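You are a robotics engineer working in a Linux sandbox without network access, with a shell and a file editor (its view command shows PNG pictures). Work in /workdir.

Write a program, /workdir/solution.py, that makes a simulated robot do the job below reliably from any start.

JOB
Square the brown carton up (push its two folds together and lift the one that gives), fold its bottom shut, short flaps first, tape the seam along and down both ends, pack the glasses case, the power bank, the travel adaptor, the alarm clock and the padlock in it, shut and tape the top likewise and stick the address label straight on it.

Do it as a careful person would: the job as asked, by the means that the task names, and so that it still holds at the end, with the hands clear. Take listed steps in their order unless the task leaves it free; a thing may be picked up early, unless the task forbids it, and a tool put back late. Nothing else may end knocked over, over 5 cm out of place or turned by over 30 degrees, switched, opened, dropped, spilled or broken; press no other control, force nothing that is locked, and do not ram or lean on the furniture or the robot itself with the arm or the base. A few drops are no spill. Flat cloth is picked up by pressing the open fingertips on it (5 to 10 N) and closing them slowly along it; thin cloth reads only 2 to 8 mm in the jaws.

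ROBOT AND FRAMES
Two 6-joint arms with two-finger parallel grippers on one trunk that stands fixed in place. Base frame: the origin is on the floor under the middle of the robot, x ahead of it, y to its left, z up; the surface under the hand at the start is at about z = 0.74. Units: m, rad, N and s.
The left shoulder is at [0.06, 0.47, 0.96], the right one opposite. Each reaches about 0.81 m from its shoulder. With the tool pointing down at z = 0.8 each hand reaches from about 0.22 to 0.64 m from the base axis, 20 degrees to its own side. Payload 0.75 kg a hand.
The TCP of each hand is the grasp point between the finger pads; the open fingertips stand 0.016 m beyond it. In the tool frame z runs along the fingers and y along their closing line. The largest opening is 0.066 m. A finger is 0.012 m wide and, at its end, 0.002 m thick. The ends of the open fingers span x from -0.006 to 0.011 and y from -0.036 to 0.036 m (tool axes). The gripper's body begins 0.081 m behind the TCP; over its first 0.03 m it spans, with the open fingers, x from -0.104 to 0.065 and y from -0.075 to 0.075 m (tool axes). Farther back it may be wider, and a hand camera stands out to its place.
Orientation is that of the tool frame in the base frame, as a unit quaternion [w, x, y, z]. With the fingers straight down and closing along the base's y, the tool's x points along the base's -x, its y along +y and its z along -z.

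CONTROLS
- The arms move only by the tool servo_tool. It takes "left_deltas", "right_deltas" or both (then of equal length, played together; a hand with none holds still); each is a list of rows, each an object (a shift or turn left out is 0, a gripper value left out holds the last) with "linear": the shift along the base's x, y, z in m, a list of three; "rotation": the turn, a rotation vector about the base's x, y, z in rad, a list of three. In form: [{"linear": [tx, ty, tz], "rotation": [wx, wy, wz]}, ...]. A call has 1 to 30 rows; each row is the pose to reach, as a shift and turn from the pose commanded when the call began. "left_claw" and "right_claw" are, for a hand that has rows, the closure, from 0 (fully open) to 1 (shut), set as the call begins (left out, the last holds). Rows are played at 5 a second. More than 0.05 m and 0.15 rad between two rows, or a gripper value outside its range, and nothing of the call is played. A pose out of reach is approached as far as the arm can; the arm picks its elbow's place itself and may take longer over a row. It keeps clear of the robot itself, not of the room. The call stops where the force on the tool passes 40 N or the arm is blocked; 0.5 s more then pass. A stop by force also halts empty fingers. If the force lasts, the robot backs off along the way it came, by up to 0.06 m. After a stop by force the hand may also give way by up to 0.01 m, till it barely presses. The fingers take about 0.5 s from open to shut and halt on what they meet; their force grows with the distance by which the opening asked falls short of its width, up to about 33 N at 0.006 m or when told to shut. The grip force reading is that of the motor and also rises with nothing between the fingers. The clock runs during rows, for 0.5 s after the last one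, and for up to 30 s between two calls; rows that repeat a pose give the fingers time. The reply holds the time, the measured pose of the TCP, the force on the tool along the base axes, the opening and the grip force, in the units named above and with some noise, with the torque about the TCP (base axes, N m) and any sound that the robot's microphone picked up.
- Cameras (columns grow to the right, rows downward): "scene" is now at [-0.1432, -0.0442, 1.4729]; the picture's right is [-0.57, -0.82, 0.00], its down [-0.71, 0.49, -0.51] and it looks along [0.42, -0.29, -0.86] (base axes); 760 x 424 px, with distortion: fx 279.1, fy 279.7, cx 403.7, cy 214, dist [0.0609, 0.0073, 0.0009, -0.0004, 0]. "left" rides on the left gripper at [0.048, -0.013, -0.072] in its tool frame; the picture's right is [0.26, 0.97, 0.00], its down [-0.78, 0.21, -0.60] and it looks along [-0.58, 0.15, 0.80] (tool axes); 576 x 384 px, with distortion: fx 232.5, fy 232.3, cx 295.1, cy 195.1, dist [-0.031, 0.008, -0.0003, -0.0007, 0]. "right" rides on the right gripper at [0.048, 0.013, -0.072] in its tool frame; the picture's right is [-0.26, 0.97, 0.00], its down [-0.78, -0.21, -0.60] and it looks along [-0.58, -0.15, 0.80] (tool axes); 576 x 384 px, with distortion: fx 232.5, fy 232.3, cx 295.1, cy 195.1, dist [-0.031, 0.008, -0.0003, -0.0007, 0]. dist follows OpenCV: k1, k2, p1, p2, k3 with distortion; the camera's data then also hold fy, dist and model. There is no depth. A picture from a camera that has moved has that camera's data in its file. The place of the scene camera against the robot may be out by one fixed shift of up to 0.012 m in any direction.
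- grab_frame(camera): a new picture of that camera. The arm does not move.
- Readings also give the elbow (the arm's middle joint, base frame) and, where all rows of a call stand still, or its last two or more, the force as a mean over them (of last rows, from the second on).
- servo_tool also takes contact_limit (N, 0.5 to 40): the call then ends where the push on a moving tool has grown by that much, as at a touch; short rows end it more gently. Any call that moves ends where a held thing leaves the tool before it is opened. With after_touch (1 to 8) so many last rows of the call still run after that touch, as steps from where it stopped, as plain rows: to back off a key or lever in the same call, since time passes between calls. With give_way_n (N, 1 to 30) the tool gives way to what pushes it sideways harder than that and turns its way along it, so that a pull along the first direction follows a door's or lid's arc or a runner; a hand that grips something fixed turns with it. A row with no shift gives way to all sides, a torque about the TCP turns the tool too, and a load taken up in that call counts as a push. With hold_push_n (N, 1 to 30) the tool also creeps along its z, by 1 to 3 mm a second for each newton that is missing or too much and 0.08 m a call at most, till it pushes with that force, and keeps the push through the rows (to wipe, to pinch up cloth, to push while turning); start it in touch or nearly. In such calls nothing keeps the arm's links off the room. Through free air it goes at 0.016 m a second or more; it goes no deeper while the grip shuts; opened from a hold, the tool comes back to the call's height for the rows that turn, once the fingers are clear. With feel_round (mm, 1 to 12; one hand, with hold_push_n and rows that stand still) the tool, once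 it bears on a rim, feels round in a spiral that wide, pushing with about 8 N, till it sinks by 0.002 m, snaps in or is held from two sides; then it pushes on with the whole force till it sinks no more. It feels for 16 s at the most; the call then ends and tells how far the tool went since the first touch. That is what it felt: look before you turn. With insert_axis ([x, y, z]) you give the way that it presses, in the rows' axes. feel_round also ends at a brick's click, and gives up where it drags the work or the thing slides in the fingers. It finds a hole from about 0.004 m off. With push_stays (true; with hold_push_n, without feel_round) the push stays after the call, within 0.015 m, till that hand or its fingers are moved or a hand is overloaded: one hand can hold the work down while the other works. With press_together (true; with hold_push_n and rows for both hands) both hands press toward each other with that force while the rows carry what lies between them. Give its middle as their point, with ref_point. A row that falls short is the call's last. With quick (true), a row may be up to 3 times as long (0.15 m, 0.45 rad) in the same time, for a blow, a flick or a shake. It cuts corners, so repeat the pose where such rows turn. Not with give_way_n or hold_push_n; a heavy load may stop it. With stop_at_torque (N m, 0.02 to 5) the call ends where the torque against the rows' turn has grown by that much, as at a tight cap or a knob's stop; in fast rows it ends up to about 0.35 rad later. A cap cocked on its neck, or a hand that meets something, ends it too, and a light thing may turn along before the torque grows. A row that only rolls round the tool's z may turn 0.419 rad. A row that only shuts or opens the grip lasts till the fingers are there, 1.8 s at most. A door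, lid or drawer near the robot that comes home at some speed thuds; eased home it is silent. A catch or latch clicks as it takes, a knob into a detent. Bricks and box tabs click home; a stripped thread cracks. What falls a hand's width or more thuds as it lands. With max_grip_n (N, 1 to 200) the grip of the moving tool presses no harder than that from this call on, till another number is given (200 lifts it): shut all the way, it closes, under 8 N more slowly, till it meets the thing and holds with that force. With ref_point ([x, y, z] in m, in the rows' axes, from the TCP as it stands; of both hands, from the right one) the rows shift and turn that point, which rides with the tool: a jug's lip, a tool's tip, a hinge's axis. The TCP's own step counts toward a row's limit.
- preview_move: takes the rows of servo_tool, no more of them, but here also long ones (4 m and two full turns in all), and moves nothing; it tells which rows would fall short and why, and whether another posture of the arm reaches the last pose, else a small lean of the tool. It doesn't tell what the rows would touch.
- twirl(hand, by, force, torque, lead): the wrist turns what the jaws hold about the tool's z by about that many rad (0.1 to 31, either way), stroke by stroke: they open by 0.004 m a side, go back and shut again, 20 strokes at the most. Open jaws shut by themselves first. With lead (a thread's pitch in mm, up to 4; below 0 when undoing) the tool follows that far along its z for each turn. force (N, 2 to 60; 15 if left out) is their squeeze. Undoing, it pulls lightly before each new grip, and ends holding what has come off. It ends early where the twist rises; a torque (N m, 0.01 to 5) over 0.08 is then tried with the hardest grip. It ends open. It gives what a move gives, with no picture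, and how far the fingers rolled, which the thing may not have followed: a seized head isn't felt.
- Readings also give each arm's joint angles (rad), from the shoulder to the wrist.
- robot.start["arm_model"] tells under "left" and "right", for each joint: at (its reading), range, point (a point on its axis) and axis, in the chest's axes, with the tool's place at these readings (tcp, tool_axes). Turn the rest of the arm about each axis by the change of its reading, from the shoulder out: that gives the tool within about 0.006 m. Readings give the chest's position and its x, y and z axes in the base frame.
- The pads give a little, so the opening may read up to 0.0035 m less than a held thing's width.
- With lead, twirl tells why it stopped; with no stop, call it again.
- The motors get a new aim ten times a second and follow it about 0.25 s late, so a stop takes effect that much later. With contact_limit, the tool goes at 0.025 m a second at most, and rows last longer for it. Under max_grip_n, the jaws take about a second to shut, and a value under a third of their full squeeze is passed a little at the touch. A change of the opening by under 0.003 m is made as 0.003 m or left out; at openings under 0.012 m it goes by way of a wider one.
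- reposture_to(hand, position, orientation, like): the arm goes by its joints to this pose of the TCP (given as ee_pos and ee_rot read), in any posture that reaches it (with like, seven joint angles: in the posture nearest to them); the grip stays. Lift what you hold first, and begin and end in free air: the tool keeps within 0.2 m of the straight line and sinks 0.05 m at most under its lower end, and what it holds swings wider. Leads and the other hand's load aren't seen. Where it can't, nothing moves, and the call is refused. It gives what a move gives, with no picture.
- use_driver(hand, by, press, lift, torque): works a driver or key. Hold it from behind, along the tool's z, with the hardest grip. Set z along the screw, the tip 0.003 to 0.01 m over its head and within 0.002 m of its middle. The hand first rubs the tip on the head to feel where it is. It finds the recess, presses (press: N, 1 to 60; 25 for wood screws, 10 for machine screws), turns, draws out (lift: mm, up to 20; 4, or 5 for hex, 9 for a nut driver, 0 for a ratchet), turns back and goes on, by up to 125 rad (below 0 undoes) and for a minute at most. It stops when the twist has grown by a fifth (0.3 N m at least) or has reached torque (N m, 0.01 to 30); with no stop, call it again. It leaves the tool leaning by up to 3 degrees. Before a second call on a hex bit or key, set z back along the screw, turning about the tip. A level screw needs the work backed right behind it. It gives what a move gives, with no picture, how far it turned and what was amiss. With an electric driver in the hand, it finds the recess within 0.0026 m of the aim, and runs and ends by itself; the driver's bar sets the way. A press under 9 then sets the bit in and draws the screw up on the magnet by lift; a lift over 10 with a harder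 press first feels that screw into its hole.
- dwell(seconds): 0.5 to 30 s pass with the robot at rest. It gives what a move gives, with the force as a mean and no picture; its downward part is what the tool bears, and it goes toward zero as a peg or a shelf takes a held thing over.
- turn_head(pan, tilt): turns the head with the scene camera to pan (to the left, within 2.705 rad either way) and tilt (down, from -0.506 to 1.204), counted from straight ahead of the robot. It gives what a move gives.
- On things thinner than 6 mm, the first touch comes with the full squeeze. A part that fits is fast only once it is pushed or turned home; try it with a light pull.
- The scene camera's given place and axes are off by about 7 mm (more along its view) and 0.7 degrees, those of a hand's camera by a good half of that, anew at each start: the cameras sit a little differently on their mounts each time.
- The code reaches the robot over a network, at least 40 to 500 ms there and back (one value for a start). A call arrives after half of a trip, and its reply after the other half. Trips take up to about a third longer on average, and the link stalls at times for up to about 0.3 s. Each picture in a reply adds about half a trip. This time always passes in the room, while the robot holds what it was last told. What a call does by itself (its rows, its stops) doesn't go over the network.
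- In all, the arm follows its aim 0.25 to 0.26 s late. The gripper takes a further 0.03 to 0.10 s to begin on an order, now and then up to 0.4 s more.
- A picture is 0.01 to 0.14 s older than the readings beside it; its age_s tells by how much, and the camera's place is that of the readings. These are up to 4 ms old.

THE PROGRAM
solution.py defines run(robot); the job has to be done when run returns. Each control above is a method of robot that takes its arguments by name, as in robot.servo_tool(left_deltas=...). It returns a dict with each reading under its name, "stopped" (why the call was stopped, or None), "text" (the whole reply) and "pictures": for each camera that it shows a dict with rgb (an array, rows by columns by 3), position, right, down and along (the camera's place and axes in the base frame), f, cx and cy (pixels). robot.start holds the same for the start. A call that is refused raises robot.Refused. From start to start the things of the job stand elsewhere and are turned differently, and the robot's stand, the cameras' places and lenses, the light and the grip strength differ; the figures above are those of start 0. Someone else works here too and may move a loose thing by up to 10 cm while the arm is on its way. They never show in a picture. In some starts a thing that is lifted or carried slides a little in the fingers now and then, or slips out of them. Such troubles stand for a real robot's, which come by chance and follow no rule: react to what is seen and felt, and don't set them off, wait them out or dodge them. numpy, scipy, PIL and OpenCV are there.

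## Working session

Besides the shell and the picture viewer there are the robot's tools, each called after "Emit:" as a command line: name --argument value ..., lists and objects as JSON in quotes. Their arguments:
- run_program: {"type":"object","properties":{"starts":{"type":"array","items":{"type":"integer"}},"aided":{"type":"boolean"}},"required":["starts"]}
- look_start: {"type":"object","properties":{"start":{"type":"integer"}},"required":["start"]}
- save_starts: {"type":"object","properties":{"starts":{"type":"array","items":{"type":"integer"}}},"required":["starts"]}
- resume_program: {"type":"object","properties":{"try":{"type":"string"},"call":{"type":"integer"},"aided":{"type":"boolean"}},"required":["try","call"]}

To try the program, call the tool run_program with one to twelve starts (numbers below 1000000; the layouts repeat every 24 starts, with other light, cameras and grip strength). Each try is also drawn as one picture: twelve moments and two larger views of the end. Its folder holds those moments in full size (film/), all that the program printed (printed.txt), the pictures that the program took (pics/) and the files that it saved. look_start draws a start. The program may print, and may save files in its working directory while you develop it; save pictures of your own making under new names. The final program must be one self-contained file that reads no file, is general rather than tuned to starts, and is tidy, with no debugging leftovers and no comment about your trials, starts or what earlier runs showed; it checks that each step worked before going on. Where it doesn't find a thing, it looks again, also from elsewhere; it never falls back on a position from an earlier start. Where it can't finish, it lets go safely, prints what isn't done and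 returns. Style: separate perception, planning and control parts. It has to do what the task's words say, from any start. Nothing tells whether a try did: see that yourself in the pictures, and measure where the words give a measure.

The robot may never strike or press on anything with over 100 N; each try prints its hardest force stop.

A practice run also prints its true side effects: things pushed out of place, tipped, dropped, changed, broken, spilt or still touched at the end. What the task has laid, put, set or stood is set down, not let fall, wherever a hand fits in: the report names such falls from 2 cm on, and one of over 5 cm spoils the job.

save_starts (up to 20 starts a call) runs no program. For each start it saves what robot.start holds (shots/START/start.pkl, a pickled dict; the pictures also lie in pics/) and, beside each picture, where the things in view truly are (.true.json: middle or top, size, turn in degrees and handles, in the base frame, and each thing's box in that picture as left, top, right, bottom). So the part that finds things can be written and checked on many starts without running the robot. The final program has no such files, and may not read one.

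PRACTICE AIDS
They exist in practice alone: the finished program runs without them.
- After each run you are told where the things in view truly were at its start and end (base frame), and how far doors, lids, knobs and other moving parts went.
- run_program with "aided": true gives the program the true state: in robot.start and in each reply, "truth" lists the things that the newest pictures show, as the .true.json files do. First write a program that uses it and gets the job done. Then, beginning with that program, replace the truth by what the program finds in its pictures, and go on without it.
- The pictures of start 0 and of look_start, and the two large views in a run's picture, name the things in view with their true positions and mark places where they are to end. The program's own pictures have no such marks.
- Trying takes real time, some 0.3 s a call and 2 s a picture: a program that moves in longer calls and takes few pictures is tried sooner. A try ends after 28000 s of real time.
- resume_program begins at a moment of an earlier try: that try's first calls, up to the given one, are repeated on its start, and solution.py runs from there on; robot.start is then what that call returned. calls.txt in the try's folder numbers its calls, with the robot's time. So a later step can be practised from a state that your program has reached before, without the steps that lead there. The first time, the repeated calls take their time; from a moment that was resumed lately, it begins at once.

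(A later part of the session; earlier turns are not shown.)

Emit:
run_program --starts '[11,13,9,10,15,17]' --aided true

```text
start 11: the program ran to its end; ended at 2319 s after 1240 calls; force stops 0; side effects: none; picture: runs/126_start11/film.png
truly, at the start (base frame, m): glasses case middle [0.59, 0.324, 0.757], turned -3.0 degrees; brown carton inside top [0.465, -0.14, 0.841], turned -94.0 degrees; power bank middle [0.497, 0.214, 0.751], turned 3.0 degrees; travel adaptor middle [0.448, 0.108, 0.759], turned -139.0 degrees; alarm clock middle [0.454, 0.337, 0.752], turned -50.0 degrees; padlock middle [0.579, 0.043, 0.749], turned 32.0 degrees; address label middle [0.634, 0.211, 0.815], turned -97.0 degrees; brown carton left bottom flap middle [0.415, -0.109, 0.749], turned to 0.0 degrees (shut 90.0, open 0.0); brown carton front bottom flap middle [0.409, -0.136, 0.742], turned to 0.0 degrees (shut 90.0, open 0.0); brown carton left wall middle [0.509, -0.115, 0.749], turned to 2.0 degrees (shut 90.0, open 0.0); brown carton back bottom flap middle [0.396, -0.331, 0.752], turned to 0.0 degrees (shut 90.0, open 0.0); brown carton right bottom flap middle [0.398, -0.358, 0.745], turned to -0.0 degrees (shut 90.0, open 0.0); brown carton left top flap middle [0.602, -0.122, 0.749], turned to 0.0 degrees (shut 90.0, open 0.0); brown carton back wall middle [0.493, -0.337, 0.752], turned to 178.0 degrees (shut 90.0, open 0.0); folded teal t-shirt middle [0.569, 0.905, 0.771], turned -89.0 degrees; brown carton front top flap middle [0.604, -0.15, 0.742], turned to 0.0 degrees (shut 90.0, open 0.0)
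truly, at the end (base frame, m): brown carton middle [0.575, -0.192, 0.79], turned -89.0 degrees; glasses case middle [0.429, -0.236, 0.764], turned 90.0 degrees; brown carton inside top [0.476, -0.193, 0.748], turned -89.0 degrees; power bank middle [0.523, -0.263, 0.758], turned 88.0 degrees; travel adaptor middle [0.523, -0.181, 0.765], turned -177.0 degrees; alarm clock middle [0.429, -0.124, 0.76], turned -90.0 degrees; padlock middle [0.523, -0.109, 0.756], turned 3.0 degrees; address label middle [0.634, 0.211, 0.815], turned -97.0 degrees; brown carton front top flap middle [0.576, -0.192, 0.887], turned to -1.5 degrees (shut 90.0, open 0.0); brown carton left top flap middle [0.475, -0.066, 0.884], turned to 0.0 degrees (shut 90.0, open 0.0); brown carton back top flap middle [0.376, -0.194, 0.888], turned to -0.1 degrees (shut 90.0, open 0.0); brown carton right top flap middle [0.477, -0.319, 0.884], turned to 1.3 degrees (shut 90.0, open 0.0); brown carton left wall middle [0.474, -0.066, 0.79], turned to 90.1 degrees (shut 90.0, open 0.0); brown carton back wall middle [0.376, -0.194, 0.79], turned to 89.9 degrees (shut 90.0, open 0.0); brown carton left bottom flap middle [0.475, -0.116, 0.746], turned to 89.8 degrees (shut 90.0, open 0.0); brown carton front bottom flap middle [0.526, -0.193, 0.742], turned to 89.9 degrees (shut 90.0, open 0.0)
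truly, parts that move: brown carton left bottom flap turns from 90 (shut) to 0 (open) degrees: 0 at the start, 0 to 106.9 on the way, 89.8 at the end; brown carton front bottom flap turns from 90 (shut) to 0 (open) degrees: 0 at the start, -0.9 to 90.3 on the way, 89.9 at the end; brown carton left wall turns from 90 (shut) to 0 (open) degrees: 2 at the start, 2 to 135 on the way, 90.1 at the end; brown carton back bottom flap turns from 90 (shut) to 0 (open) degrees: 0 at the start, -0.1 to 90.2 on the way, 89.9 at the end; brown carton right bottom flap turns from 90 (shut) to 0 (open) degrees: -0 at the start, -0 to 124.4 on the way, 89.8 at the end; brown carton left top flap turns from 90 (shut) to 0 (open) degrees: 0 at the start, 0 to 0 on the way, 0 at the end; brown carton back wall turns from 90 (shut) to 0 (open) degrees: 178 at the start, 45 to 178 on the way, 89.9 at the end; brown carton front top flap turns from 90 (shut) to 0 (open) degrees: 0 at the start, -3.7 to 1.5 on the way, -1.5 at the end

start 13: the program ran to its end; ended at 1760 s after 834 calls; force stops 0; side effects: none; picture: runs/126_start13/film.png
truly, at the start (base frame, m): brown carton middle [0.447, -0.287, 0.742], turned -69.0 degrees; glasses case middle [0.421, 0.053, 0.757], turned 138.0 degrees; brown carton inside top [0.408, -0.302, 0.841], turned -69.0 degrees; power bank middle [0.448, 0.202, 0.751], turned 157.0 degrees; travel adaptor middle [0.289, -0.055, 0.759], turned 76.0 degrees; alarm clock middle [0.397, -0.088, 0.752], turned 164.0 degrees; padlock middle [0.601, -0.109, 0.749], turned 113.0 degrees; address label middle [0.565, 0.006, 0.815], turned -88.0 degrees; brown carton left bottom flap middle [0.35, -0.295, 0.749], turned to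 0.0 degrees (shut 90.0, open 0.0); brown carton front bottom flap middle [0.356, -0.322, 0.742], turned to 0.0 degrees (shut 90.0, open 0.0); brown carton left wall middle [0.437, -0.261, 0.749], turned to 2.0 degrees (shut 90.0, open 0.0); brown carton back bottom flap middle [0.427, -0.504, 0.752], turned to 0.0 degrees (shut 90.0, open 0.0); label feeder middle [0.583, 0.007, 0.777], turned -88.0 degrees; brown carton left top flap middle [0.524, -0.227, 0.749], turned to 0.0 degrees (shut 90.0, open 0.0); brown carton back wall middle [0.518, -0.469, 0.752], turned to 178.0 degrees (shut 90.0, open 0.0); brown carton front top flap middle [0.538, -0.252, 0.742], turned to 0.0 degrees (shut 90.0, open 0.0)
truly, at the end (base frame, m): address label middle [0.319, -0.21, 0.84], turned -177.0 degrees; folded teal t-shirt middle [0.469, 0.705, 0.771], turned -89.0 degrees; folded teal t-shirt middle [0.461, 0.696, 0.75], turned -91.0 degrees
truly, parts that move: brown carton left bottom flap turns from 90 (shut) to 0 (open) degrees: 0 at the start, 0 to 106.1 on the way, 89.8 at the end; brown carton front bottom flap turns from 90 (shut) to 0 (open) degrees: 0 at the start, 0 to 90.3 on the way, 90 at the end; brown carton left wall turns from 90 (shut) to 0 (open) degrees: 2 at the start, 2 to 135 on the way, 90.1 at the end; brown carton back bottom flap turns from 90 (shut) to 0 (open) degrees: 0 at the start, -1 to 90.3 on the way, 90.1 at the end; brown carton left top flap turns from 90 (shut) to 0 (open) degrees: 0 at the start, 0 to 104.6 on the way, 89.9 at the end; brown carton back wall turns from 90 (shut) to 0 (open) degrees: 178 at the start, 45 to 178 on the way, 89.9 at the end; brown carton front top flap turns from 90 (shut) to 0 (open) degrees: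 0 at the start, -2.8 to 90.2 on the way, 90.1 at the end; brown carton back top flap turns from 90 (shut) to 0 (open) degrees: 0 at the start, -1.5 to 90.3 on the way, 90.1 at the end

start 9: the program ran to its end; ended at 1833 s after 828 calls; force stops 0; side effects: none; picture: runs/126_start9/film.png
truly, at the start (base frame, m): glasses case middle [0.418, 0.102, 0.757], turned 3.0 degrees; brown carton inside top [0.482, -0.251, 0.841], turned -99.0 degrees; power bank middle [0.432, 0.015, 0.751], turned 7.0 degrees; travel adaptor middle [0.361, -0.066, 0.759], turned -38.0 degrees; alarm clock middle [0.463, 0.228, 0.752], turned -124.0 degrees; padlock middle [0.541, 0.021, 0.749], turned 174.0 degrees; address label middle [0.652, 0.112, 0.815], turned -121.0 degrees; brown carton left bottom flap middle [0.435, -0.216, 0.749], turned to 0.0 degrees (shut 90.0, open 0.0); brown carton front bottom flap middle [0.427, -0.243, 0.742], turned to 0.0 degrees (shut 90.0, open 0.0); brown carton left wall middle [0.528, -0.231, 0.749], turned to 2.0 degrees (shut 90.0, open 0.0); brown carton back bottom flap middle [0.397, -0.436, 0.752], turned to 0.0 degrees (shut 90.0, open 0.0); brown carton right bottom flap middle [0.397, -0.463, 0.745], turned to -0.0 degrees (shut 90.0, open 0.0); brown carton back wall middle [0.494, -0.45, 0.752], turned to 178.0 degrees (shut 90.0, open 0.0); brown carton left top flap middle [0.62, -0.245, 0.749], turned to 0.0 degrees (shut 90.0, open 0.0); brown carton front top flap middle [0.62, -0.273, 0.742], turned to 0.0 degrees (shut 90.0, open 0.0); label feeder middle [0.668, 0.103, 0.777], turned -121.0 degrees
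truly, at the end (base frame, m): address label middle [0.367, -0.199, 0.84], turned -173.0 degrees
truly, parts that move: brown carton left bottom flap turns from 90 (shut) to 0 (open) degrees: 0 at the start, 0 to 106.4 on the way, 89.8 at the end; brown carton front bottom flap turns from 90 (shut) to 0 (open) degrees: 0 at the start, -1.5 to 90.3 on the way, 90 at the end; brown carton left wall turns from 90 (shut) to 0 (open) degrees: 2 at the start, 2 to 135 on the way, 90.2 at the end; brown carton back bottom flap turns from 90 (shut) to 0 (open) degrees: 0 at the start, 0 to 90.2 on the way, 90.1 at the end; brown carton right bottom flap turns from 90 (shut) to 0 (open) degrees: -0 at the start, -0 to 120.2 on the way, 89.8 at the end; brown carton back wall turns from 90 (shut) to 0 (open) degrees: 178 at the start, 45 to 178 on the way, 89.8 at the end; brown carton left top flap turns from 90 (shut) to 0 (open) degrees: 0 at the start, 0 to 106.3 on the way, 89.9 at the end; brown carton front top flap turns from 90 (shut) to 0 (open) degrees: 0 at the start, -1.9 to 90.2 on the way, 90.1 at the end

start 10: the program ran to its end; ended at 2456 s after 1085 calls; force stops 0; side effects: post label is still touched; picture: runs/126_start10/film.png
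truly, at the start (base frame, m): glasses case middle [0.418, 0.185, 0.757], turned 161.0 degrees; brown carton inside top [0.455, -0.245, 0.841], turned -90.0 degrees; power bank middle [0.388, -0.053, 0.751], turned 66.0 degrees; travel adaptor middle [0.516, 0.043, 0.759], turned 98.0 degrees; alarm clock middle [0.487, -0.057, 0.752], turned -95.0 degrees; padlock middle [0.433, 0.071, 0.749], turned 15.0 degrees; address label middle [0.63, 0.068, 0.815], turned -90.0 degrees; brown carton back bottom flap middle [0.399, -0.44, 0.752], turned to 0.0 degrees (shut 90.0, open 0.0); brown carton back wall middle [0.497, -0.44, 0.752], turned to 178.0 degrees (shut 90.0, open 0.0); brown carton right bottom flap middle [0.403, -0.468, 0.745], turned to -0.0 degrees (shut 90.0, open 0.0); brown carton front bottom flap middle [0.399, -0.245, 0.742], turned to 0.0 degrees (shut 90.0, open 0.0); brown carton back top flap middle [0.595, -0.44, 0.752], turned to 0.0 degrees (shut 90.0, open 0.0); brown carton left bottom flap middle [0.403, -0.217, 0.749], turned to 0.0 degrees (shut 90.0, open 0.0); brown carton left wall middle [0.497, -0.217, 0.749], turned to 2.0 degrees (shut 90.0, open 0.0); brown carton front top flap middle [0.595, -0.245, 0.742], turned to 0.0 degrees (shut 90.0, open 0.0); brown carton left top flap middle [0.591, -0.217, 0.749], turned to 0.0 degrees (shut 90.0, open 0.0)
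truly, at the end (base frame, m): brown carton middle [0.505, -0.204, 0.79], turned -85.0 degrees; address label middle [0.162, 0.644, 1.026], turned -94.0 degrees
truly, parts that move: brown carton back bottom flap turns from 90 (shut) to 0 (open) degrees: 0 at the start, -0.3 to 90.2 on the way, 89.8 at the end; brown carton back wall turns from 90 (shut) to 0 (open) degrees: 178 at the start, 45 to 178 on the way, 90.1 at the end; brown carton right bottom flap turns from 90 (shut) to 0 (open) degrees: -0 at the start, -0 to 123.6 on the way, 89.8 at the end; brown carton front bottom flap turns from 90 (shut) to 0 (open) degrees: 0 at the start, -1.4 to 90.3 on the way, 89.6 at the end; brown carton back top flap turns from 90 (shut) to 0 (open) degrees: 0 at the start, -2.4 to 90.3 on the way, 90 at the end; brown carton left bottom flap turns from 90 (shut) to 0 (open) degrees: 0 at the start, 0 to 107.4 on the way, 89.8 at the end; brown carton left wall turns from 90 (shut) to 0 (open) degrees: 2 at the start, 2 to 135 on the way, 89.9 at the end; brown carton front top flap turns from 90 (shut) to 0 (open) degrees: 0 at the start, -2.4 to 90.3 on the way, 90 at the end

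start 15: the program ran to its end; ended at 2134 s after 1030 calls; force stops 0; side effects: post label on the floor; picture: runs/126_start15/film.png
truly, at the start (base frame, m): brown carton middle [0.447, -0.295, 0.742], turned -90.0 degrees; glasses case middle [0.387, 0.062, 0.757], turned -2.0 degrees; brown carton inside top [0.405, -0.295, 0.841], turned -90.0 degrees; power bank middle [0.436, -0.023, 0.751], turned -166.0 degrees; travel adaptor middle [0.398, 0.157, 0.759], turned -98.0 degrees; alarm clock middle [0.437, -0.108, 0.752], turned -95.0 degrees; padlock middle [0.608, -0.148, 0.749], turned 90.0 degrees; address label middle [0.58, 0.017, 0.815], turned -90.0 degrees; label feeder middle [0.598, 0.017, 0.777], turned -90.0 degrees; brown carton left bottom flap middle [0.353, -0.267, 0.749], turned to 0.0 degrees (shut 90.0, open 0.0); brown carton back bottom flap middle [0.349, -0.49, 0.752], turned to 0.0 degrees (shut 90.0, open 0.0); brown carton back wall middle [0.447, -0.49, 0.752], turned to 178.0 degrees (shut 90.0, open 0.0); brown carton left wall middle [0.447, -0.267, 0.749], turned to 2.0 degrees (shut 90.0, open 0.0); brown carton front bottom flap middle [0.349, -0.295, 0.742], turned to 0.0 degrees (shut 90.0, open 0.0); brown carton back top flap middle [0.544, -0.49, 0.752], turned to 0.0 degrees (shut 90.0, open 0.0); brown carton left top flap middle [0.541, -0.267, 0.749], turned to 0.0 degrees (shut 90.0, open 0.0)
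truly, at the end (base frame, m): brown carton middle [0.473, -0.234, 0.79], turned -88.0 degrees; folded teal t-shirt middle [0.469, 0.705, 0.771], turned -89.0 degrees; brown carton right top flap middle [0.377, -0.315, 0.834], turned to 89.8 degrees (shut 90.0, open 0.0); folded teal t-shirt middle [0.461, 0.696, 0.75], turned -91.0 degrees
truly, parts that move: brown carton left bottom flap turns from 90 (shut) to 0 (open) degrees: 0 at the start, 0 to 106.4 on the way, 89.8 at the end; brown carton back bottom flap turns from 90 (shut) to 0 (open) degrees: 0 at the start, -2.2 to 90.3 on the way, 90 at the end; brown carton back wall turns from 90 (shut) to 0 (open) degrees: 178 at the start, 45 to 178 on the way, 90 at the end; brown carton left wall turns from 90 (shut) to 0 (open) degrees: 2 at the start, 2 to 135 on the way, 90 at the end; brown carton front bottom flap turns from 90 (shut) to 0 (open) degrees: 0 at the start, -0.9 to 90.3 on the way, 90 at the end; brown carton back top flap turns from 90 (shut) to 0 (open) degrees: 0 at the start, -1.4 to 90.3 on the way, 90 at the end; brown carton left top flap turns from 90 (shut) to 0 (open) degrees: 0 at the start, 0 to 101.9 on the way, 89.8 at the end; brown carton front top flap turns from 90 (shut) to 0 (open) degrees: 0 at the start, -2.8 to 90.3 on the way, 90 at the end

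start 17: the program ran to its end; ended at 1804 s after 870 calls; force stops 0; side effects: none; picture: runs/126_start17/film.png
truly, at the start (base frame, m): glasses case middle [0.387, 0.161, 0.757], turned 45.0 degrees; brown carton inside top [0.455, -0.245, 0.841], turned -90.0 degrees; power bank middle [0.427, 0.027, 0.751], turned 3.0 degrees; travel adaptor middle [0.519, 0.079, 0.759], turned 17.0 degrees; alarm clock middle [0.509, -0.063, 0.752], turned -149.0 degrees; padlock middle [0.541, 0.19, 0.749], turned 53.0 degrees; address label middle [0.63, 0.067, 0.815], turned -90.0 degrees; brown carton left bottom flap middle [0.403, -0.217, 0.749], turned to 0.0 degrees (shut 90.0, open 0.0); brown carton front bottom flap middle [0.399, -0.245, 0.742], turned to 0.0 degrees (shut 90.0, open 0.0); brown carton left wall middle [0.497, -0.217, 0.749], turned to 2.0 degrees (shut 90.0, open 0.0); folded teal t-shirt middle [0.519, 0.755, 0.771], turned -89.0 degrees; folded teal t-shirt middle [0.511, 0.746, 0.75], turned -91.0 degrees; brown carton left top flap middle [0.591, -0.217, 0.749], turned to 0.0 degrees (shut 90.0, open 0.0); brown carton back bottom flap middle [0.399, -0.44, 0.752], turned to 0.0 degrees (shut 90.0, open 0.0); brown carton front top flap middle [0.595, -0.245, 0.742], turned to 0.0 degrees (shut 90.0, open 0.0); brown carton back wall middle [0.497, -0.44, 0.752], turned to 178.0 degrees (shut 90.0, open 0.0)
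truly, at the end (base frame, m): address label middle [0.356, -0.2, 0.84], turned -173.0 degrees
truly, parts that move: brown carton left bottom flap turns from 90 (shut) to 0 (open) degrees: 0 at the start, 0 to 106.3 on the way, 89.8 at the end; brown carton front bottom flap turns from 90 (shut) to 0 (open) degrees: 0 at the start, -1 to 90.3 on the way, 90 at the end; brown carton left wall turns from 90 (shut) to 0 (open) degrees: 2 at the start, 2 to 135 on the way, 90.3 at the end; brown carton left top flap turns from 90 (shut) to 0 (open) degrees: 0 at the start, 0 to 105.2 on the way, 89.9 at the end; brown carton back bottom flap turns from 90 (shut) to 0 (open) degrees: 0 at the start, -0.6 to 90.3 on the way, 90.1 at the end; brown carton front top flap turns from 90 (shut) to 0 (open) degrees: 0 at the start, -2.4 to 90.2 on the way, 90 at the end; brown carton back wall turns from 90 (shut) to 0 (open) degrees: 178 at the start, 45 to 178 on the way, 89.7 at the end; brown carton right bottom flap turns from 90 (shut) to 0 (open) degrees: -0 at the start, -0 to 121.5 on the way, 89.8 at the end
```

```bash
cd /workdir; dev/ev 126 150
```

```text
== 126_start10
<0:0> <1:6> <2:48> <3:101> <4:113> <5:142> <6:162> <7:217> BARE [15] BARE [15] BARE [15] tape_shut: the seam stays partly bare @439 tape_shut:87 BARE [15] B0 <8:506> <9:509> <10:554> <11:718> <12:792> BARE [15] B0 <13:954> stick_label: the label stays on its feeder @992 stick_label:54 peel:22 stick_label: the left arm does not reach @1028 stick_label:54 peel:17 travel:215 stick_label: the left arm does not reach @1044 stick_label:54 travel:215 @1060 stick_label:54 travel:215 FAILED 1085 
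== 126_start11
<0:0> <1:6> <2:49> PUSH 68 padlock (0.5919, 0.0353, 129.8) -0.2 None <3:85> <4:98> <5:127> <6:147> <7:202> BARE [15] B0 <8:398> <9:401> <10:446> pack_next: the padlock is not under the hand @553 pack_next:77 stow:43 take:160 home_in:145 pack_next: the padlock is not under the hand @571 pack_next:77 stow:43 take:160 home_in:145 pack_next: the glasses case is not where it was @755 pack_next:77 stow:43 take:160 home_in:150 PUSH 790 padlock (0.4000, -0.4200, 60.0) -0.4 ('right', array([ 0.046, -0.027, 0. ])) PUSH 836 padlock (0.4201, -0.4439, 49.6) -0.4 ('right', array([0.04 , 0.046, 0. ])) pack_next: the padlock is not where it was @849 pack_next:77 stow:43 take:160 home_in:150 pack_next: the padlock is not where it was PUSH 882 padlock (0.4599, -0.3975, 212.5) -0.4 ('right', array([ 0.038, -0.059, 0. ])) PUSH 928 padlock (0.4756, -0.4309, 59.8) -0.4 ('right', array([0.031, 0.053, 0. ])) @941 pack_next:77 hand_across:55 carry:202 take:160 home_in:150 PUSH 974 padlock (0.4885, -0.3940, 430.1) -0.4 ('right', array([ 0.05 , -0.018, 0. ])) PUSH 1020 padlock (0.5115, -0.4102, 410.7) -0.4 ('right', array([ 0.047, -0.039, 0. ])) @1033 pack_next:77 hand_across:55 carry:202 take:160 home_in:150 PUSH 1066 padlock (0.5430, -0.4377, 410.4) -0.4 ('right', array([-0.047, 0.039, 0. ])) PUSH 1112 padlock (0.5165, -0.4247, 213.6) -0.4 ('right', array([0.051, 0.034, 0. ])) PUSH 1170 padlock (0.5321, -0.4073, 207.2) -0.4 ('right', array([-0.062, -0.032, 0. ])) PUSH 1216 padlock (0.4842, -0.4302, 81.9) -0.4 ('right', array([-0.06 , 0.009, 0. ])) FAILED 1240 
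== 126_start13
<0:0> <1:6> <2:47> clear_next: (left hand): the held thing left the tool @59 clear_next:245 put_aside:254 carry:202 take:176  <3:119> <4:141> <5:170> <6:190> <7:245> B0 <8:361> <9:364> <10:409> <11:553> <12:627> B0 <13:733> <14:831> DONE 834 t=1760 cpu=104 
== 126_start15
<0:0> <1:6> <2:47> <3:118> <4:130> <5:159> <6:179> <7:234> B0 <8:359> <9:362> <10:407> pack_next: the glasses case is not where it was @417 pack_next:77 hand_across:55 carry:202 take:160 home_in:150 <11:575> <12:649> BARE [1, 2] B0 <13:842> stick_label: the label stays on its feeder @880 stick_label:54 peel:22 stick_label: the label is not to be seen @916 stick_label:54 peel:15 relocate:135 seek:128 933 heard: thud stick_label: the label is not to be seen @951 stick_label:54 peel:15 relocate:135 seek:128 stick_label: the left arm does not reach @1021 stick_label:54 peel:17 travel:215 FAILED 1030 
== 126_start17
<0:0> <1:6> <2:49> <3:103> <4:115> <5:144> <6:164> <7:219> B0 <8:350> <9:353> <10:398> <11:562> <12:636> B0 <13:770> <14:867> DONE 870 t=1803 cpu=90 
== 126_start9
<0:0> <1:6> <2:48> <3:101> <4:123> <5:152> <6:172> <7:227> B0 <8:332> <9:335> <10:380> <11:548> <12:620> B0 <13:731> <14:825> DONE 828 t=1832 cpu=94 
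```

```bash
cd /workdir; cat src/70_labelling.py; cat src/68_packing.py
```

```text
# ======================================================================== the job: the label

class Labelling(Packing):
    """Peels the label off its feeder and sticks it on the shut top."""

    def find_stuck_label(self):
        """The label's frame on the carton's top, or None."""
        self.withdraw()
        self.find_standing(LOW_TOP, SHUT)
        label = find_label(self.bench.look(), LOW_TOP, self.bench.area(self.carton, 0.17))
        return label if label and self.rig.blocks['carton'].distance(label.at(0, 0, LOW_TOP)) < 0.01 else None

    def peel(self, skew):
        rig = self.rig
        self.relocate('label')
        above, before, pinch, lifted = way = self.bench.places['label'].poses(peeling(skew))
        rig.travel('left', above, way[1:], claw=0.5, margin=0.012)
        rig.move(0.04, left=[before, pinch])
        rig.grip('left', 1, 6, max_grip_n=200)
        rig.move(0.05, left=lifted)
        if shows_label(self.bench.look('left'), self.bench.places['label']):
            raise Trouble('the label stays on its feeder')
        rig.left.held = label_balls(skew)

    def lay(self, skew):
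        """Lay the label down, far end first. The right hand pins it while the left comes off its glue."""
        rig, frame = self.rig, self.carton
        way, pin = frame.poses(laying(skew)), LABEL_SPOT.at(0.015, 0, 0)
        rig.travel('left', way[0], way[1:] + frame.poses(leaving_label(skew)), margin=0.015)
        rig.left.empty()
        rig.move(0.03, left=way[1:])
        rig.travel('right', frame.pose(dabbing(pin, 0.04)), [frame.pose(dabbing(pin))], claw=1, margin=0.012)
        rig.move(0.04, right=frame.pose(dabbing(pin)))
        rig.press(2, right=-10 * Z)
        rig.grip('left', 0.88, 5)
        rig.move(0.02, left=frame.poses(leaving_label(skew)))
        rig.right.push = ZERO
        rig.move(0.05, right=frame.pose(dabbing(pin, 0.04)))

    def dab(self, label):
        """Press the label on, spot by spot."""
        rig, frame = self.rig, self.carton
        points = [frame.local(label.at(w, u, 0)) for u in (-0.025, 0.025) for w in np.sign(u) * np.linspace(-0.056, 0.056, 7)]
        rig.travel('right', frame.pose(dabbing(points[0], 0.04)), [frame.pose(dabbing(point)) for point in points], claw=1)
        for point in points:
            rig.move(0.06, right=frame.poses([dabbing(point, 0.015), dabbing(point)]))
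            rig.press(2, right=-8 * Z)
            rig.right.push = ZERO
            rig.move(0.06, right=frame.pose(dabbing(point, 0.015)))

    def stick_label(self):
        if self.find_stuck_label() is None:
            self.bring('label', LOW_TOP, SHUT)
            self.peel(self.plan['label'][0].skew)
            self.lay(self.plan['label'][0].skew)
        self.dab(self.find_stuck_label() or Frame(*self.carton.world(LABEL_SPOT.origin)[:2], self.carton.yaw + LABEL_SPOT.yaw))
        label = self.find_stuck_label()
        if label is None:
            raise Trouble('the label is not on the carton')
        if abs(wrap(label.yaw - self.carton.yaw, 90)) > 8:
            raise Trouble('the label sits askew')


# ======================================================================== the job: turning the carton over, packing

class Packing(Taping):
    """Turns the carton onto its taped bottom and puts the items in."""

    def __init__(self, robot):
        super().__init__(robot)
        self.packed = set()
        self.on_the_way = set()        # what was carried toward the carton, but left the fingers too soon

    def find_turned(self):
        """How far the carton has been turned over. Its outline is the same every way up, so the tape has to tell."""
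        self.withdraw()
        self.find_standing(HIGH_TOP, SHUT)
        view = self.bench.look()
        for angle in (0, 90):
            if sum(shows_tape(view, self.carton, HIGH_TOP, number, angle) for number in range(2, 14)) > 4:
                return angle
        return 180

    def turn_over(self):
        """Squeeze the carton between the open hands and turn it onto its bottom."""
        for _ in range(5):
            angle = self.find_turned()
            if angle == 180:
                return
            if angle == 0:
                self.bring('turn over', HIGH_TOP, SHUT)
            steps = TURNING_OVER if angle == 0 else ((90, 0.84), (90, 0.88)) + TURNING_OVER[5:]
            if not self.tumble(self.carton.moved(w=-0.05 * sin(angle)), self.plan['pack'][1], steps, turning_over,
                             lambda angle: HALF_SHUT_HULL @ turn(Y, angle), 11):
                self.shift(self.plan['turn over'][1], partial(beside_standing, HIGH_TOP))
        raise Trouble('the carton does not turn over')

    def stow(self, name):
        """Put an item into the carton, if the right hand can take it where it lies; whether it could."""
        rig, bench, way = self.rig, self.bench, self.carton.poses(stowing(name))
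        rating, hold = max((rate_hold_here('right', name, hold, bench.places[name], bench.blocks(*ITEMS),
                                           bench.loose_blocks(name)), hold) for hold in holds(name, True))
        if rating <= 0 or self.misses[name] > 1:
            return False
        self.withdraw('left')
        self.take('right', name, hold)
        self.on_the_way.add(name)
        rig.travel('right', way[0], way[1:])
        rig.move(0.1, right=way[1:3])
        rig.move(0.04, right=way[3])
        self.release('right')
        self.packed.add(name)
        self.on_the_way.remove(name)
        rig.move(0.1, right=way[2::-1])
        return True

    def hand_across(self, name, by_stages=True):
        return self.carry(name, 4.0 * self.for_packing(name, SPOTS, self.carton), by_stages)

    def find_outside(self):
        """The items that lie outside the carton."""
        if self.on_the_way:
            view = self.look_closer('right', self.carton.at(0, 0, FLOOR), Z, (0.3, 0.4), 15)
            for name in self.on_the_way:
                if shows_inside(view, name, self.carton) and (self.misses[name] or not self.shows_outside(name)):
                    self.packed.add(name)
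            self.on_the_way -= self.packed
        waiting = [name for name in ITEMS if name not in self.packed]
        self.relocate(*waiting)
        return waiting

    def shows_outside(self, name):
        frame = self.bench.find(name, self.bench.look())
        return frame and self.rig.blocks['carton'].distance(frame.at(0, 0, LOW_TOP)) > 0

    def pack_next(self):
        """Bring on the first item that waits or, if that has no way, another; whether one was waiting."""
        self.bring('pack', LOW_TOP, OPEN)
        waiting = self.find_outside()
        if waiting and not (self.stow(waiting[0]) or self.hand_across(waiting[0], False) or any(map(self.stow, waiting[1:]))
                            or any(map(self.hand_across, self.easiest_first(waiting)))):
            raise Trouble('there is no way to pack the ' + ', '.join(waiting))
        return bool(waiting)

    def pack(self):
        self.repeat(self.pack_next)
```

```bash
cd /workdir; cat dev/mv.py; ls runs/126_start10/my | awk -F_ '$1>=980 && $1<=1000' | grep png; ls runs/126_start15/my | awk -F_ '$1>=870 && $1<=920' | grep png; grep -n -A3 "^PRE" runs/126_start1[05]/log.txt | cut -c1-200; grep -n "def peeling" -B12 -A45 src/42_motions.py
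```

```text
"dev/mv.py RUN cols x0,y0,x1,y1 start:pic ... : pictures of several starts"
import cv2,numpy as np,sys,glob
run,cols,crop=sys.argv[1],int(sys.argv[2]),list(map(int,sys.argv[3].split(','))); ims=[]
for a in sys.argv[4:]:
    s,n=a.split(':'); f=(glob.glob(f'/workdir/runs/{run}_start{s}/my/{int(n):03d}_*.png') if n.isdigit() else [n])[0]; i=cv2.imread(f)
    if 'scene' in f: i=i[crop[1]:crop[3],crop[0]:crop[2]]
    i=cv2.resize(i,(510,340),interpolation=cv2.INTER_CUBIC); cv2.putText(i,a,(5,18),0,0.6,(0,0,255),2); ims.append(i)
ims+=[ims[0]*0]*(-len(ims)%cols)
cv2.imwrite('/workdir/tmp/v.png',np.vstack([np.hstack(ims[k:k+cols]) for k in range(0,len(ims),cols)]))
982_left.png
986_scene.png
992_left.png
870_left.png
874_scene.png
880_left.png
893_scene.png
894_scene.png
897_scene.png
900_left.png
904_scene.png
905_right.png
907_right.png
909_left.png
911_left.png
913_right.png
915_right.png
runs/126_start10/log.txt:1196:PRE 982 [983 t=2301] l p=[0.294 0.61  1.109] e=[118  -5  19] re=[ -3 -15 -12] f=[5 3 3] op=0.0661
runs/126_start10/log.txt-1197-[984 t=2303] l p=[0.176 0.616 1.09 ] e=[1 0 1] re=[0 0 0] f=[2 3 4] op=0.0661
runs/126_start10/log.txt-1198-[985 t=2304] r p=[ 0.176 -0.615  1.088] e=[ 0  0 -1] re=[0 0 0] f=[ 2 -2  1] op=0.0661
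runs/126_start10/log.txt-1199-[987 t=2311] l p=[0.586 0.131 0.923] e=[63 57 73] re=[ 2 -2 -3] f=[-7  8  4] op=0.0329
--
runs/126_start10/log.txt:1225:PRE 1012 [1013 t=2361] l p=[0.293 0.608 1.108] e=[117  -7  19] re=[ -3 -15 -11] f=[3 1 2] op=0.0661
runs/126_start10/log.txt-1226-[1014 t=2362] l p=[0.176 0.617 1.091] e=[1 1 2] re=[0 0 0] f=[3 4 4] op=0.0661
runs/126_start10/log.txt-1227-[1015 t=2363] r p=[ 0.175 -0.616  1.088] e=[-1  0 -1] re=[0 0 0] f=[ 0 -1  1] op=0.0661
runs/126_start10/log.txt-1228-[1018 t=2367] r p=[ 0.385 -0.428  1.056] e=[-1 -1  0] re=[0 0 0] f=[-6  0 -3] op=0.0661
--
runs/126_start15/log.txt:1091:PRE 870 [871 t=1860] l p=[0.394 0.57  1.131] e=[219 -46  42] re=[ -8 -27 -19] f=[8 3 2] op=0.0659
runs/126_start15/log.txt-1092-[872 t=1862] l p=[0.179 0.615 1.09 ] e=[ 3 -1  1] re=[0 0 0] f=[3 3 3] op=0.0659
runs/126_start15/log.txt-1093-[873 t=1863] r p=[ 0.175 -0.618  1.093] e=[-1 -2  3] re=[0 0 0] f=[ 0 -2 -1] op=0.0659
runs/126_start15/log.txt-1094-[875 t=1870] l p=[0.557 0.399 0.998] e=[ 86 380 148] re=[-67 -15  74] f=[-9  4  1] op=0.0329
--
runs/126_start15/log.txt:1120:PRE 900 [901 t=1921] l p=[0.392 0.567 1.131] e=[217 -48  42] re=[ -8 -27 -19] f=[7 3 3] op=0.0659
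runs/126_start15/log.txt-1121-[902 t=1923] l p=[0.176 0.617 1.09 ] e=[0 2 0] re=[0 0 0] f=[2 4 4] op=0.0659
runs/126_start15/log.txt-1122-[903 t=1924] r p=[ 0.175 -0.616  1.088] e=[ 0  0 -1] re=[0 0 0] f=[ 2 -2  1] op=0.0659
runs/126_start15/log.txt-1123-[906 t=1927] r p=[ 0.387 -0.426  1.053] e=[ 1  1 -2] re=[0 0 0] f=[-6  0 -1] op=0.0659
--
runs/126_start15/log.txt:1150:PRE 935 [936 t=1980] l p=[0.393 0.569 1.13 ] e=[217 -46  41] re=[ -8 -28 -19] f=[7 3 4] op=0.0659
runs/126_start15/log.txt-1151-[937 t=1982] l p=[0.178 0.616 1.092] e=[2 1 2] re=[0 0 0] f=[3 3 3] op=0.0659
runs/126_start15/log.txt-1152-[938 t=1983] r p=[ 0.176 -0.615  1.088] e=[ 0  0 -1] re=[0 0 0] f=[1 1 1] op=0.0659
runs/126_start15/log.txt-1153-[941 t=1986] r p=[ 0.384 -0.429  1.057] e=[-2 -2  1] re=[0 0 0] f=[-7  0 -3] op=0.0659
--
runs/126_start15/log.txt:1179:PRE 970 [971 t=2039] l p=[0.391 0.57  1.13 ] e=[215 -45  41] re=[ -8 -28 -19] f=[8 3 3] op=0.0659
runs/126_start15/log.txt-1180-[972 t=2041] l p=[0.177 0.617 1.091] e=[2 1 2] re=[0 0 0] f=[3 3 5] op=0.0659
runs/126_start15/log.txt-1181-[973 t=2042] r p=[ 0.176 -0.616  1.088] e=[ 0 -1 -1] re=[0 0 0] f=[ 1 -1  1] op=0.0659
runs/126_start15/log.txt-1182-[976 t=2045] r p=[ 0.385 -0.429  1.056] e=[-2 -1  0] re=[0 0 0] f=[-6  1 -3] op=0.0659
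--
runs/126_start15/log.txt:1208:PRE 1005 [1006 t=2098] l p=[0.393 0.572 1.13 ] e=[218 -44  40] re=[ -8 -28 -19] f=[8 3 3] op=0.0656
runs/126_start15/log.txt-1209-[1007 t=2100] l p=[0.177 0.616 1.089] e=[1 0 0] re=[0 0 0] f=[4 3 4] op=0.0656
runs/126_start15/log.txt-1210-[1008 t=2101] r p=[ 0.176 -0.616  1.089] e=[0 0 0] re=[0 0 0] f=[1 0 0] op=0.0659
runs/126_start15/log.txt-1211-[1011 t=2104] r p=[ 0.388 -0.426  1.055] e=[1 1 0] re=[0 0 0] f=[-7  1 -2] op=0.0659
210-    """The steps that tip the blade into the tape and draw the gun away, after the last place of a strip."""
211-    u, height, tilt, _, _ = TAPE_PLACES[number]
212-    out, tilt = (0.175 * np.sign(u) if height < 0 else u), np.clip(tilt, -30, 35)
213-    return [(out, height + 0.02 * (height > 0), tilt, 0, 0), (out, 0.06, tilt, 0, 0), (np.clip(u, -0.1, 0), 0.1, 0, 0, 0)]
214-
215-
216-def on_label(skew, w, z, pitch, back=0.0):
217-    """The left hand's pinch on the label's near end, in the label's frame, with the fingers askew by an angle."""
218-    R = turn(Y, pitch) @ tool(skew, 0, -90)
219-    return tip_at(vec(w + 0.006 * sin(skew), -0.04 * sin(skew), z) - back * turn(Z, skew) @ X, R)
220-
221-
222:def peeling(skew):
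223-    """The way to the label's end that stands over the feeder, and up with it."""
224-    return [on_label(skew, -0.047, LABEL_Z + z, 18, back) for z, back in ((0.03, 0.045), (0.003, 0.035), (0, 0), (0.13, 0))]
225-
226-
227-def laying(skew):
228-    return LABEL_SPOT.poses(on_label(skew, w, LOW_TOP + z, pitch) for w, z, pitch in LAYING)
229-
230-
231-def leaving_label(skew):
232-    return [shifted(laying(skew)[-1], vec(0, back, up)) for back, up in ((0.03, 0), (0.045, 0.003), (0.07, 0.03))]
233-
234-
235-def dabbing(point, gap=0.0):
236-    """The shut right fingers on a point of the shut top."""
237-    return tip_at(vec(*point[:2], LOW_TOP + 0.002 + gap), tool(15, 62))
238-
239-
240-def label_balls(skew):
241-    """A ball that fills the label as it hangs from the pinch, in the tool frame."""
242-    p, R = on_label(skew, 0, 0, 18)
243-    return np.r_[(vec(0.04, 0, -0.045) - p) @ R, 0.055][None]
244-
245-
246-def hanging_balls(x):
247-    """Balls that fill the gun as it hangs along the fingers from x on its handle, in the tool frame."""
248-    return np.array([(0, 0, along - x, radius) for along, radius in ((-0.06, 0.025), (0.04, 0.08), (0.11, 0.05))])
249-
250-
251-def gun_balls():
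252-    """Balls that fill the held gun, in the tool frame."""
253-    balls = np.array([(0.04, 0.011, 0, 0.053), (0.105, -0.03, 0, 0.028), (0.135, -0.04, 0, 0.02), (-0.02, -0.017, 0, 0.022),
254-                      (-0.06, -0.017, 0, 0.02), (-0.1, -0.017, 0, 0.02), (-0.135, -0.017, 0, 0.02)])
255-    return np.c_[(balls[:, :3] - GUN_GRIP) @ gun_in_hand(GUN_DROOP), balls[:, 3]]
256-
257-
```

```bash
cd /workdir; python3 dev/mv.py 126 3 250,50,700,350 10:982 10:992 10:986 15:870 15:880 15:874; sed -n 1199,1212p runs/126_start10/log.txt | cut -c1-130;  sed -n 1094,1104p runs/126_start15/log.txt | cut -c1-130
```

```text
[987 t=2311] l p=[0.586 0.131 0.923] e=[63 57 73] re=[ 2 -2 -3] f=[-7  8  4] op=0.0329
[988 t=2312] l p=[0.52  0.073 0.852] e=[-3 -1  2] re=[0 0 0] f=[-6  8  4] op=0.0329
[989 t=2315] l p=[0.567 0.076 0.822] e=[0 2 2] re=[0 0 0] f=[-7  8  5] op=0.0329
[990 t=2317] l p=[0.568 0.075 0.825] e=[1 1 5] re=[ 0 -1  0] f=[-10  10   8] op=0.001
[991 t=2321] l p=[0.568 0.076 0.948] e=[ 0  2 -1] re=[0 0 0] f=[ 1 -2 -7] op=0.0003
stick_label: the label stays on its feeder
WHERE 992 Trouble attempt:27 stick_label:54 peel:22
[993 t=2322] l p=[0.568 0.076 0.95 ] e=[0 1 0] re=[0 0 0] f=[ 2 -2 -6] op=0.0003
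[993 t=2322] r p=[ 0.175 -0.615  1.088] e=[ 0  1 -2] re=[0 0 0] f=[ 0 -1  0] op=0.0661
[994 t=2324] l p=[0.568 0.076 0.951] e=[0 1 2] re=[0 0 0] f=[ 3 -3 -5] op=0.0133
[995 t=2326] l p=[0.528 0.074 1.001] e=[-1  0 -1] re=[0 0 0] f=[  9 -12  -4] op=0.0133
[996 t=2327] r p=[ 0.175 -0.615  1.088] e=[ 0  1 -2] re=[0 0 0] f=[2 0 0] op=0.0661
[997 t=2329] r p=[ 0.167 -0.607  1.166] e=[ 0 -2 -1] re=[0 0 0] f=[-1  2 -7] op=0.0661
[998 t=2336] l p=[0.25  0.613 1.102] e=[75 -2 13] re=[ -1 -10  -8] f=[4 3 4] op=0.0661
[875 t=1870] l p=[0.557 0.399 0.998] e=[ 86 380 148] re=[-67 -15  74] f=[-9  4  1] op=0.0329
[876 t=1873] l p=[0.47  0.017 0.853] e=[-1 -2  3] re=[0 0 0] f=[-6 10  5] op=0.0329
[877 t=1876] l p=[0.517 0.019 0.823] e=[1 1 3] re=[0 0 0] f=[-7 11  5] op=0.0329
[878 t=1878] l p=[0.518 0.018 0.828] e=[ 2 -1  9] re=[ 0 -1  0] f=[-6  7  8] op=0.0
[879 t=1881] l p=[0.516 0.018 0.949] e=[-1 -1 -1] re=[0 0 0] f=[ 2 -3 -7] op=0.0
stick_label: the label stays on its feeder
WHERE 880 Trouble attempt:27 stick_label:54 peel:22
[881 t=1882] l p=[0.516 0.019 0.95 ] e=[0 0 0] re=[0 0 0] f=[ 4 -7 -7] op=0.0
[881 t=1882] r p=[ 0.175 -0.617  1.093] e=[-1 -2  4] re=[0 0 0] f=[ 1 -2  0] op=0.0659
[882 t=1884] l p=[0.516 0.018 0.952] e=[0 0 2] re=[0 0 0] f=[  7 -11  -7] op=0.013
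[883 t=1886] l p=[0.479 0.018 1.002] e=[ 1 -1 -1] re=[0 0 0] f=[  6 -14  -4] op=0.013
```

View /workdir/tmp/v.png

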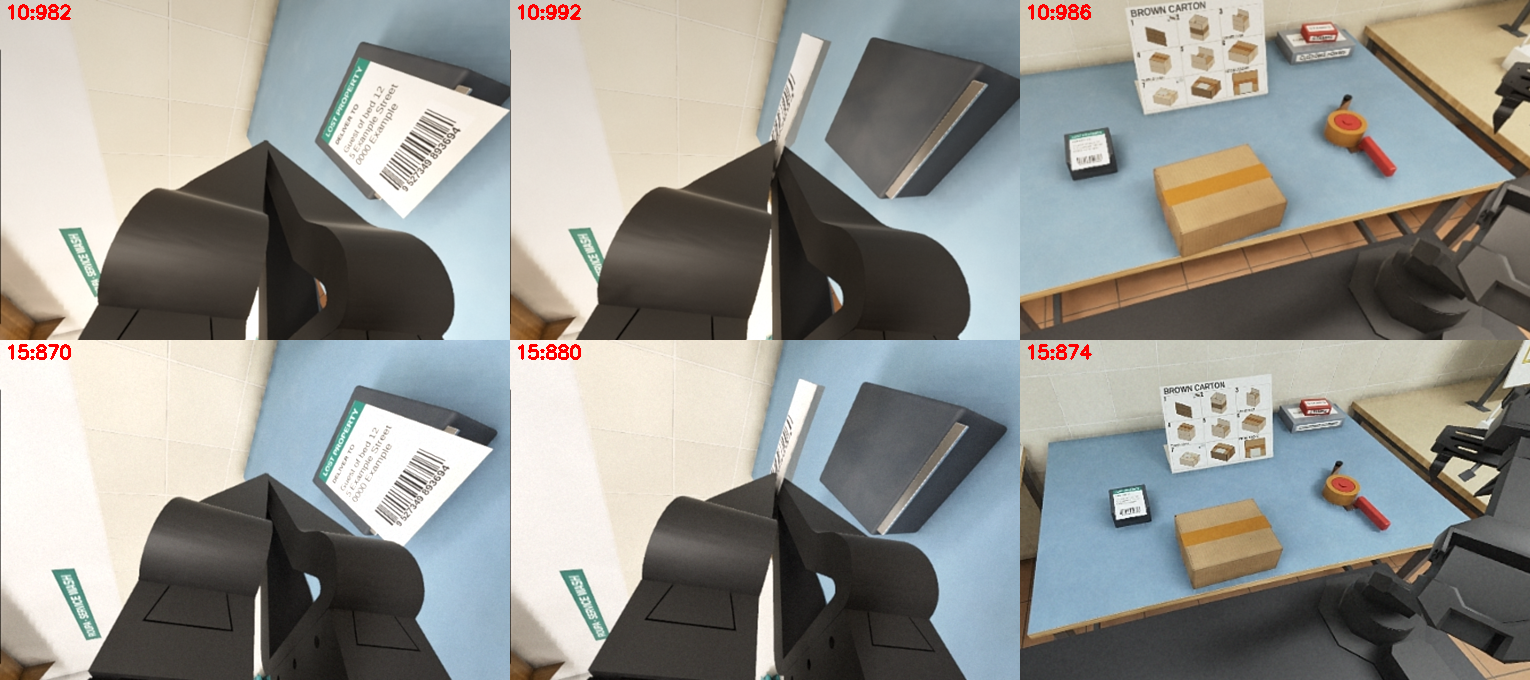

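```bash
cd /workdir; cat tmp/g1.py; cat tmp/h1.py; sed -n 1,135p src/30_camera.py
```

```text
import sys; sys.path.insert(0,'/workdir/dev')
from core import *
def load(run,n):
    f=glob.glob(f'/workdir/runs/{run}*/my/{int(n):03d}_*.pkl')[0]; d=pickle.load(open(f,'rb')); arms={}
    for k,e in d['arms'].items(): a=Arm(k); a.__dict__.update(e); arms[k]=a
    pic=dict(d['pic'],rgb=cv2.imread(f[:-3]+'png')[:,:,::-1]); c=f[:-4].split('_')[-1]
    v=View(pic).correct(d['scene_error']) if c=='scene' else View(pic,arms[c]).correct(arms[c].mount,arms[c].offsets)
    return v,arms,{t['name']:t for t in d['truth'] or []}
def gun_frame(pose,lean=GUN_DROOP):
    G=pose[1]@gun_in_hand(lean).T; return pose[0]-G@GUN_GRIP,G
if __name__=='__main__':
    v,arms,T=load(sys.argv[1],sys.argv[2]); t=T['red tape gun']; o,G=gun_frame(arms['right'].pose)
    print('centre err in gun frame',(vec(*t['centre'])-o)@G,'handle',(vec(*t['handles'][0])-o)@G,'should be',[-0.0939,-0.0179,0],t['foot_top_z'],'roller model',o+G@ROLLER)
import sys; sys.path.insert(0,'/workdir/dev')
from core import *
def state(run,n=None):
    fs=glob.glob(f'/workdir/runs/{run}*/st/*.pk'); f=max((x for x in fs if n is None or int(x.split('/')[-1][:-3])<=n),key=lambda x:int(x.split('/')[-1][:-3]))
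    return pickle.load(open(f,'rb'))[0]
def who(j,side,q,skip=()):
    c,r=arm_balls(side,q,j.rig.arms[side].balls)
    return sorted((round(float((b.distance(c)-r).min()),3),k,int((b.distance(c)-r).argmin())) for k,b in j.rig.blocks.items() if k not in skip)[:3]
# ======================================================================== perception: pictures

class View:
    """A picture, and the true place of the camera that took it."""

    def __init__(self, picture, arm=None):
        self.rgb = picture['rgb'].astype(np.float32)
        self.focal, self.centre = vec(picture['f'], picture['fy']), vec(picture['cx'], picture['cy'])
        self.dist = vec(*picture['dist'])
        self.told = vec(*picture['position']), np.array([picture['right'], picture['down'], picture['along']]).T
        self.position, self.axes = self.told
        self.side, self.reading = (arm.side, arm.reading) if arm else (None, None)
        self.table_colour = None       # how this camera renders the table top

    def correct(self, mount, offsets=None):
        """Place the camera, given its turn and shift on its mount and the arm's joint offsets."""
        position, axes = self.told
        if self.side is None:
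            self.position, self.axes = position + mount[3:], spin(mount[:3]) @ axes
        else:
            (p0, R0), (p, R) = forward(self.side, self.reading), forward(self.side, self.reading + offsets)
            self.position = p + R @ (R0.T @ (position - p0) + mount[3:])
            self.axes, self.hand = R @ spin(mount[:3]) @ R0.T @ axes, (p, R)
        return self

    def project(self, points):
        local = (points - self.position) @ self.axes
        x, y = np.moveaxis(np.clip(local[..., :2] / np.maximum(local[..., 2:], 1e-3), -2, 2), -1, 0)
        k1, k2, p1, p2, k3 = self.dist
        r = x * x + y * y
        gain = 1 + r * (k1 + r * (k2 + r * k3))
        return self.centre + self.focal * np.stack([x * gain + 2 * p1 * x * y + p2 * (r + 2 * x * x),
                                                    y * gain + 2 * p2 * x * y + p1 * (r + 2 * y * y)], -1)

    def rays(self, pixels):
        flat = cv2.undistortPoints(((pixels - self.centre) / self.focal).reshape(-1, 1, 2), np.eye(3), self.dist)
        return flat.reshape(-1, 2) @ self.axes[:, :2].T + self.axes[:, 2]

    def on_level(self, pixels, z):
        """Where the rays through these pixels meet the level z."""
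        rays = self.rays(pixels)
        return self.position + rays * ((z - self.position[2]) / np.minimum(rays[:, 2:], -1e-6))

    def inside(self, pixels, border=2):
        return ((pixels > border) & (pixels < vec(*self.rgb.shape[1::-1]) - 1 - border)).all(-1)

    def colours(self, pixels):
        """Colours relative to the table's, as red over green, blue over green and brightness (logarithms)."""
        r, g, b = np.moveaxis(np.log((sample(self.rgb, pixels) + 4) / (self.table_colour + 4)), -1, 0)
        return r - g, b - g, g

    def shows(self, colour, points):
        """Which of these points are in the picture and have this colour there."""
        pixels = self.project(points)
        return self.inside(pixels) & colour(*self.colours(pixels))


def sample(image, pixels):
    """An image's values at any array of pixels."""
    flat = pixels.reshape(-1, 2).astype(np.float32)
    table = np.resize(flat, (len(flat) // 1024 + 1, 1024, 2))
    values = cv2.remap(image, table, None, cv2.INTER_LINEAR).reshape(-1, *image.shape[2:])[:len(flat)]
    return values.reshape(pixels.shape[:-1] + image.shape[2:])


def level_grid(x, y, z, step):
    return np.stack(np.meshgrid(np.arange(*x, step), np.arange(*y, step), z, indexing='ij'), -1)[:, :, 0]


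def table_colour(views):
    """The colour of the table top, which is the bluest large area ahead of the robot."""
    colours = []
    for view in views:
        pixels = view.project(level_grid((0.3, 0.8), (-0.8, 0.3), TABLE_Z, 0.01))
        colours.append(sample(view.rgb, pixels[view.inside(pixels)]))
    colours = np.concatenate(colours)
    colours = colours[colours.min(1) > 75]
    blueness = np.log(colours[:, 2] / colours[:, 0])
    return np.median(colours[np.abs(blueness - np.percentile(blueness, 85)) < 0.05], 0)


def is_table(r, b, light):
    return (np.abs(r) < 0.09) & (b > -0.1) & (b < 0.15) & (light > -0.55)


def is_board(r, b, light):
    return (r > 0.22) & (b < -0.28) & (b > -1.1) & (r < 0.16 - 0.7 * b) & (light > -1.5)


def is_dark(r, b, light):
    grey = (np.abs(r - 0.17) < 0.1) & (np.abs(b + 0.1) < 0.1)
    return grey & (light < -0.35) | (np.abs(r - 0.14) < 0.2) & (np.abs(b + 0.1) < 0.2) & (light < -0.8) | (light < -1.5)


def is_white(r, b, light):
    return (np.abs(r - 0.16) < 0.09) & (np.abs(b + 0.13) < 0.11) & (light > -0.12)


def is_white_or_shaded(r, b, light):
    return is_white(r, b, light + 0.45)


def is_purple(r, b, light):
    return (r > 0.3) & (b > 0.22)


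def is_navy(r, b, light):
    return (r < -0.2) & (b > 0.13)


def is_navy_or_its_gloss(r, b, light):
    return is_navy(r, b, light) | (r < -0.1) & (b > -0.05) & (light > -0.05)


def is_green(r, b, light):
    return (r < -0.13) & (b < -0.25)


def is_pale_green(r, b, light):
    return (r < 0.12) & (b < -0.1) & (light > -0.1)


def is_brass(r, b, light):
    return (r > 0.15) & (r < 0.1 - 0.42 * b) & (b < -0.75)


def is_red_or_orange(r, b, light):
    return (r > 0.5) & (r > 0.25 - 0.35 * b) & (b < 0.1)


def is_tape(r, b, light):
    return (r > 0.42) & (b < -0.8)


def is_bare_board(r, b, light):
```

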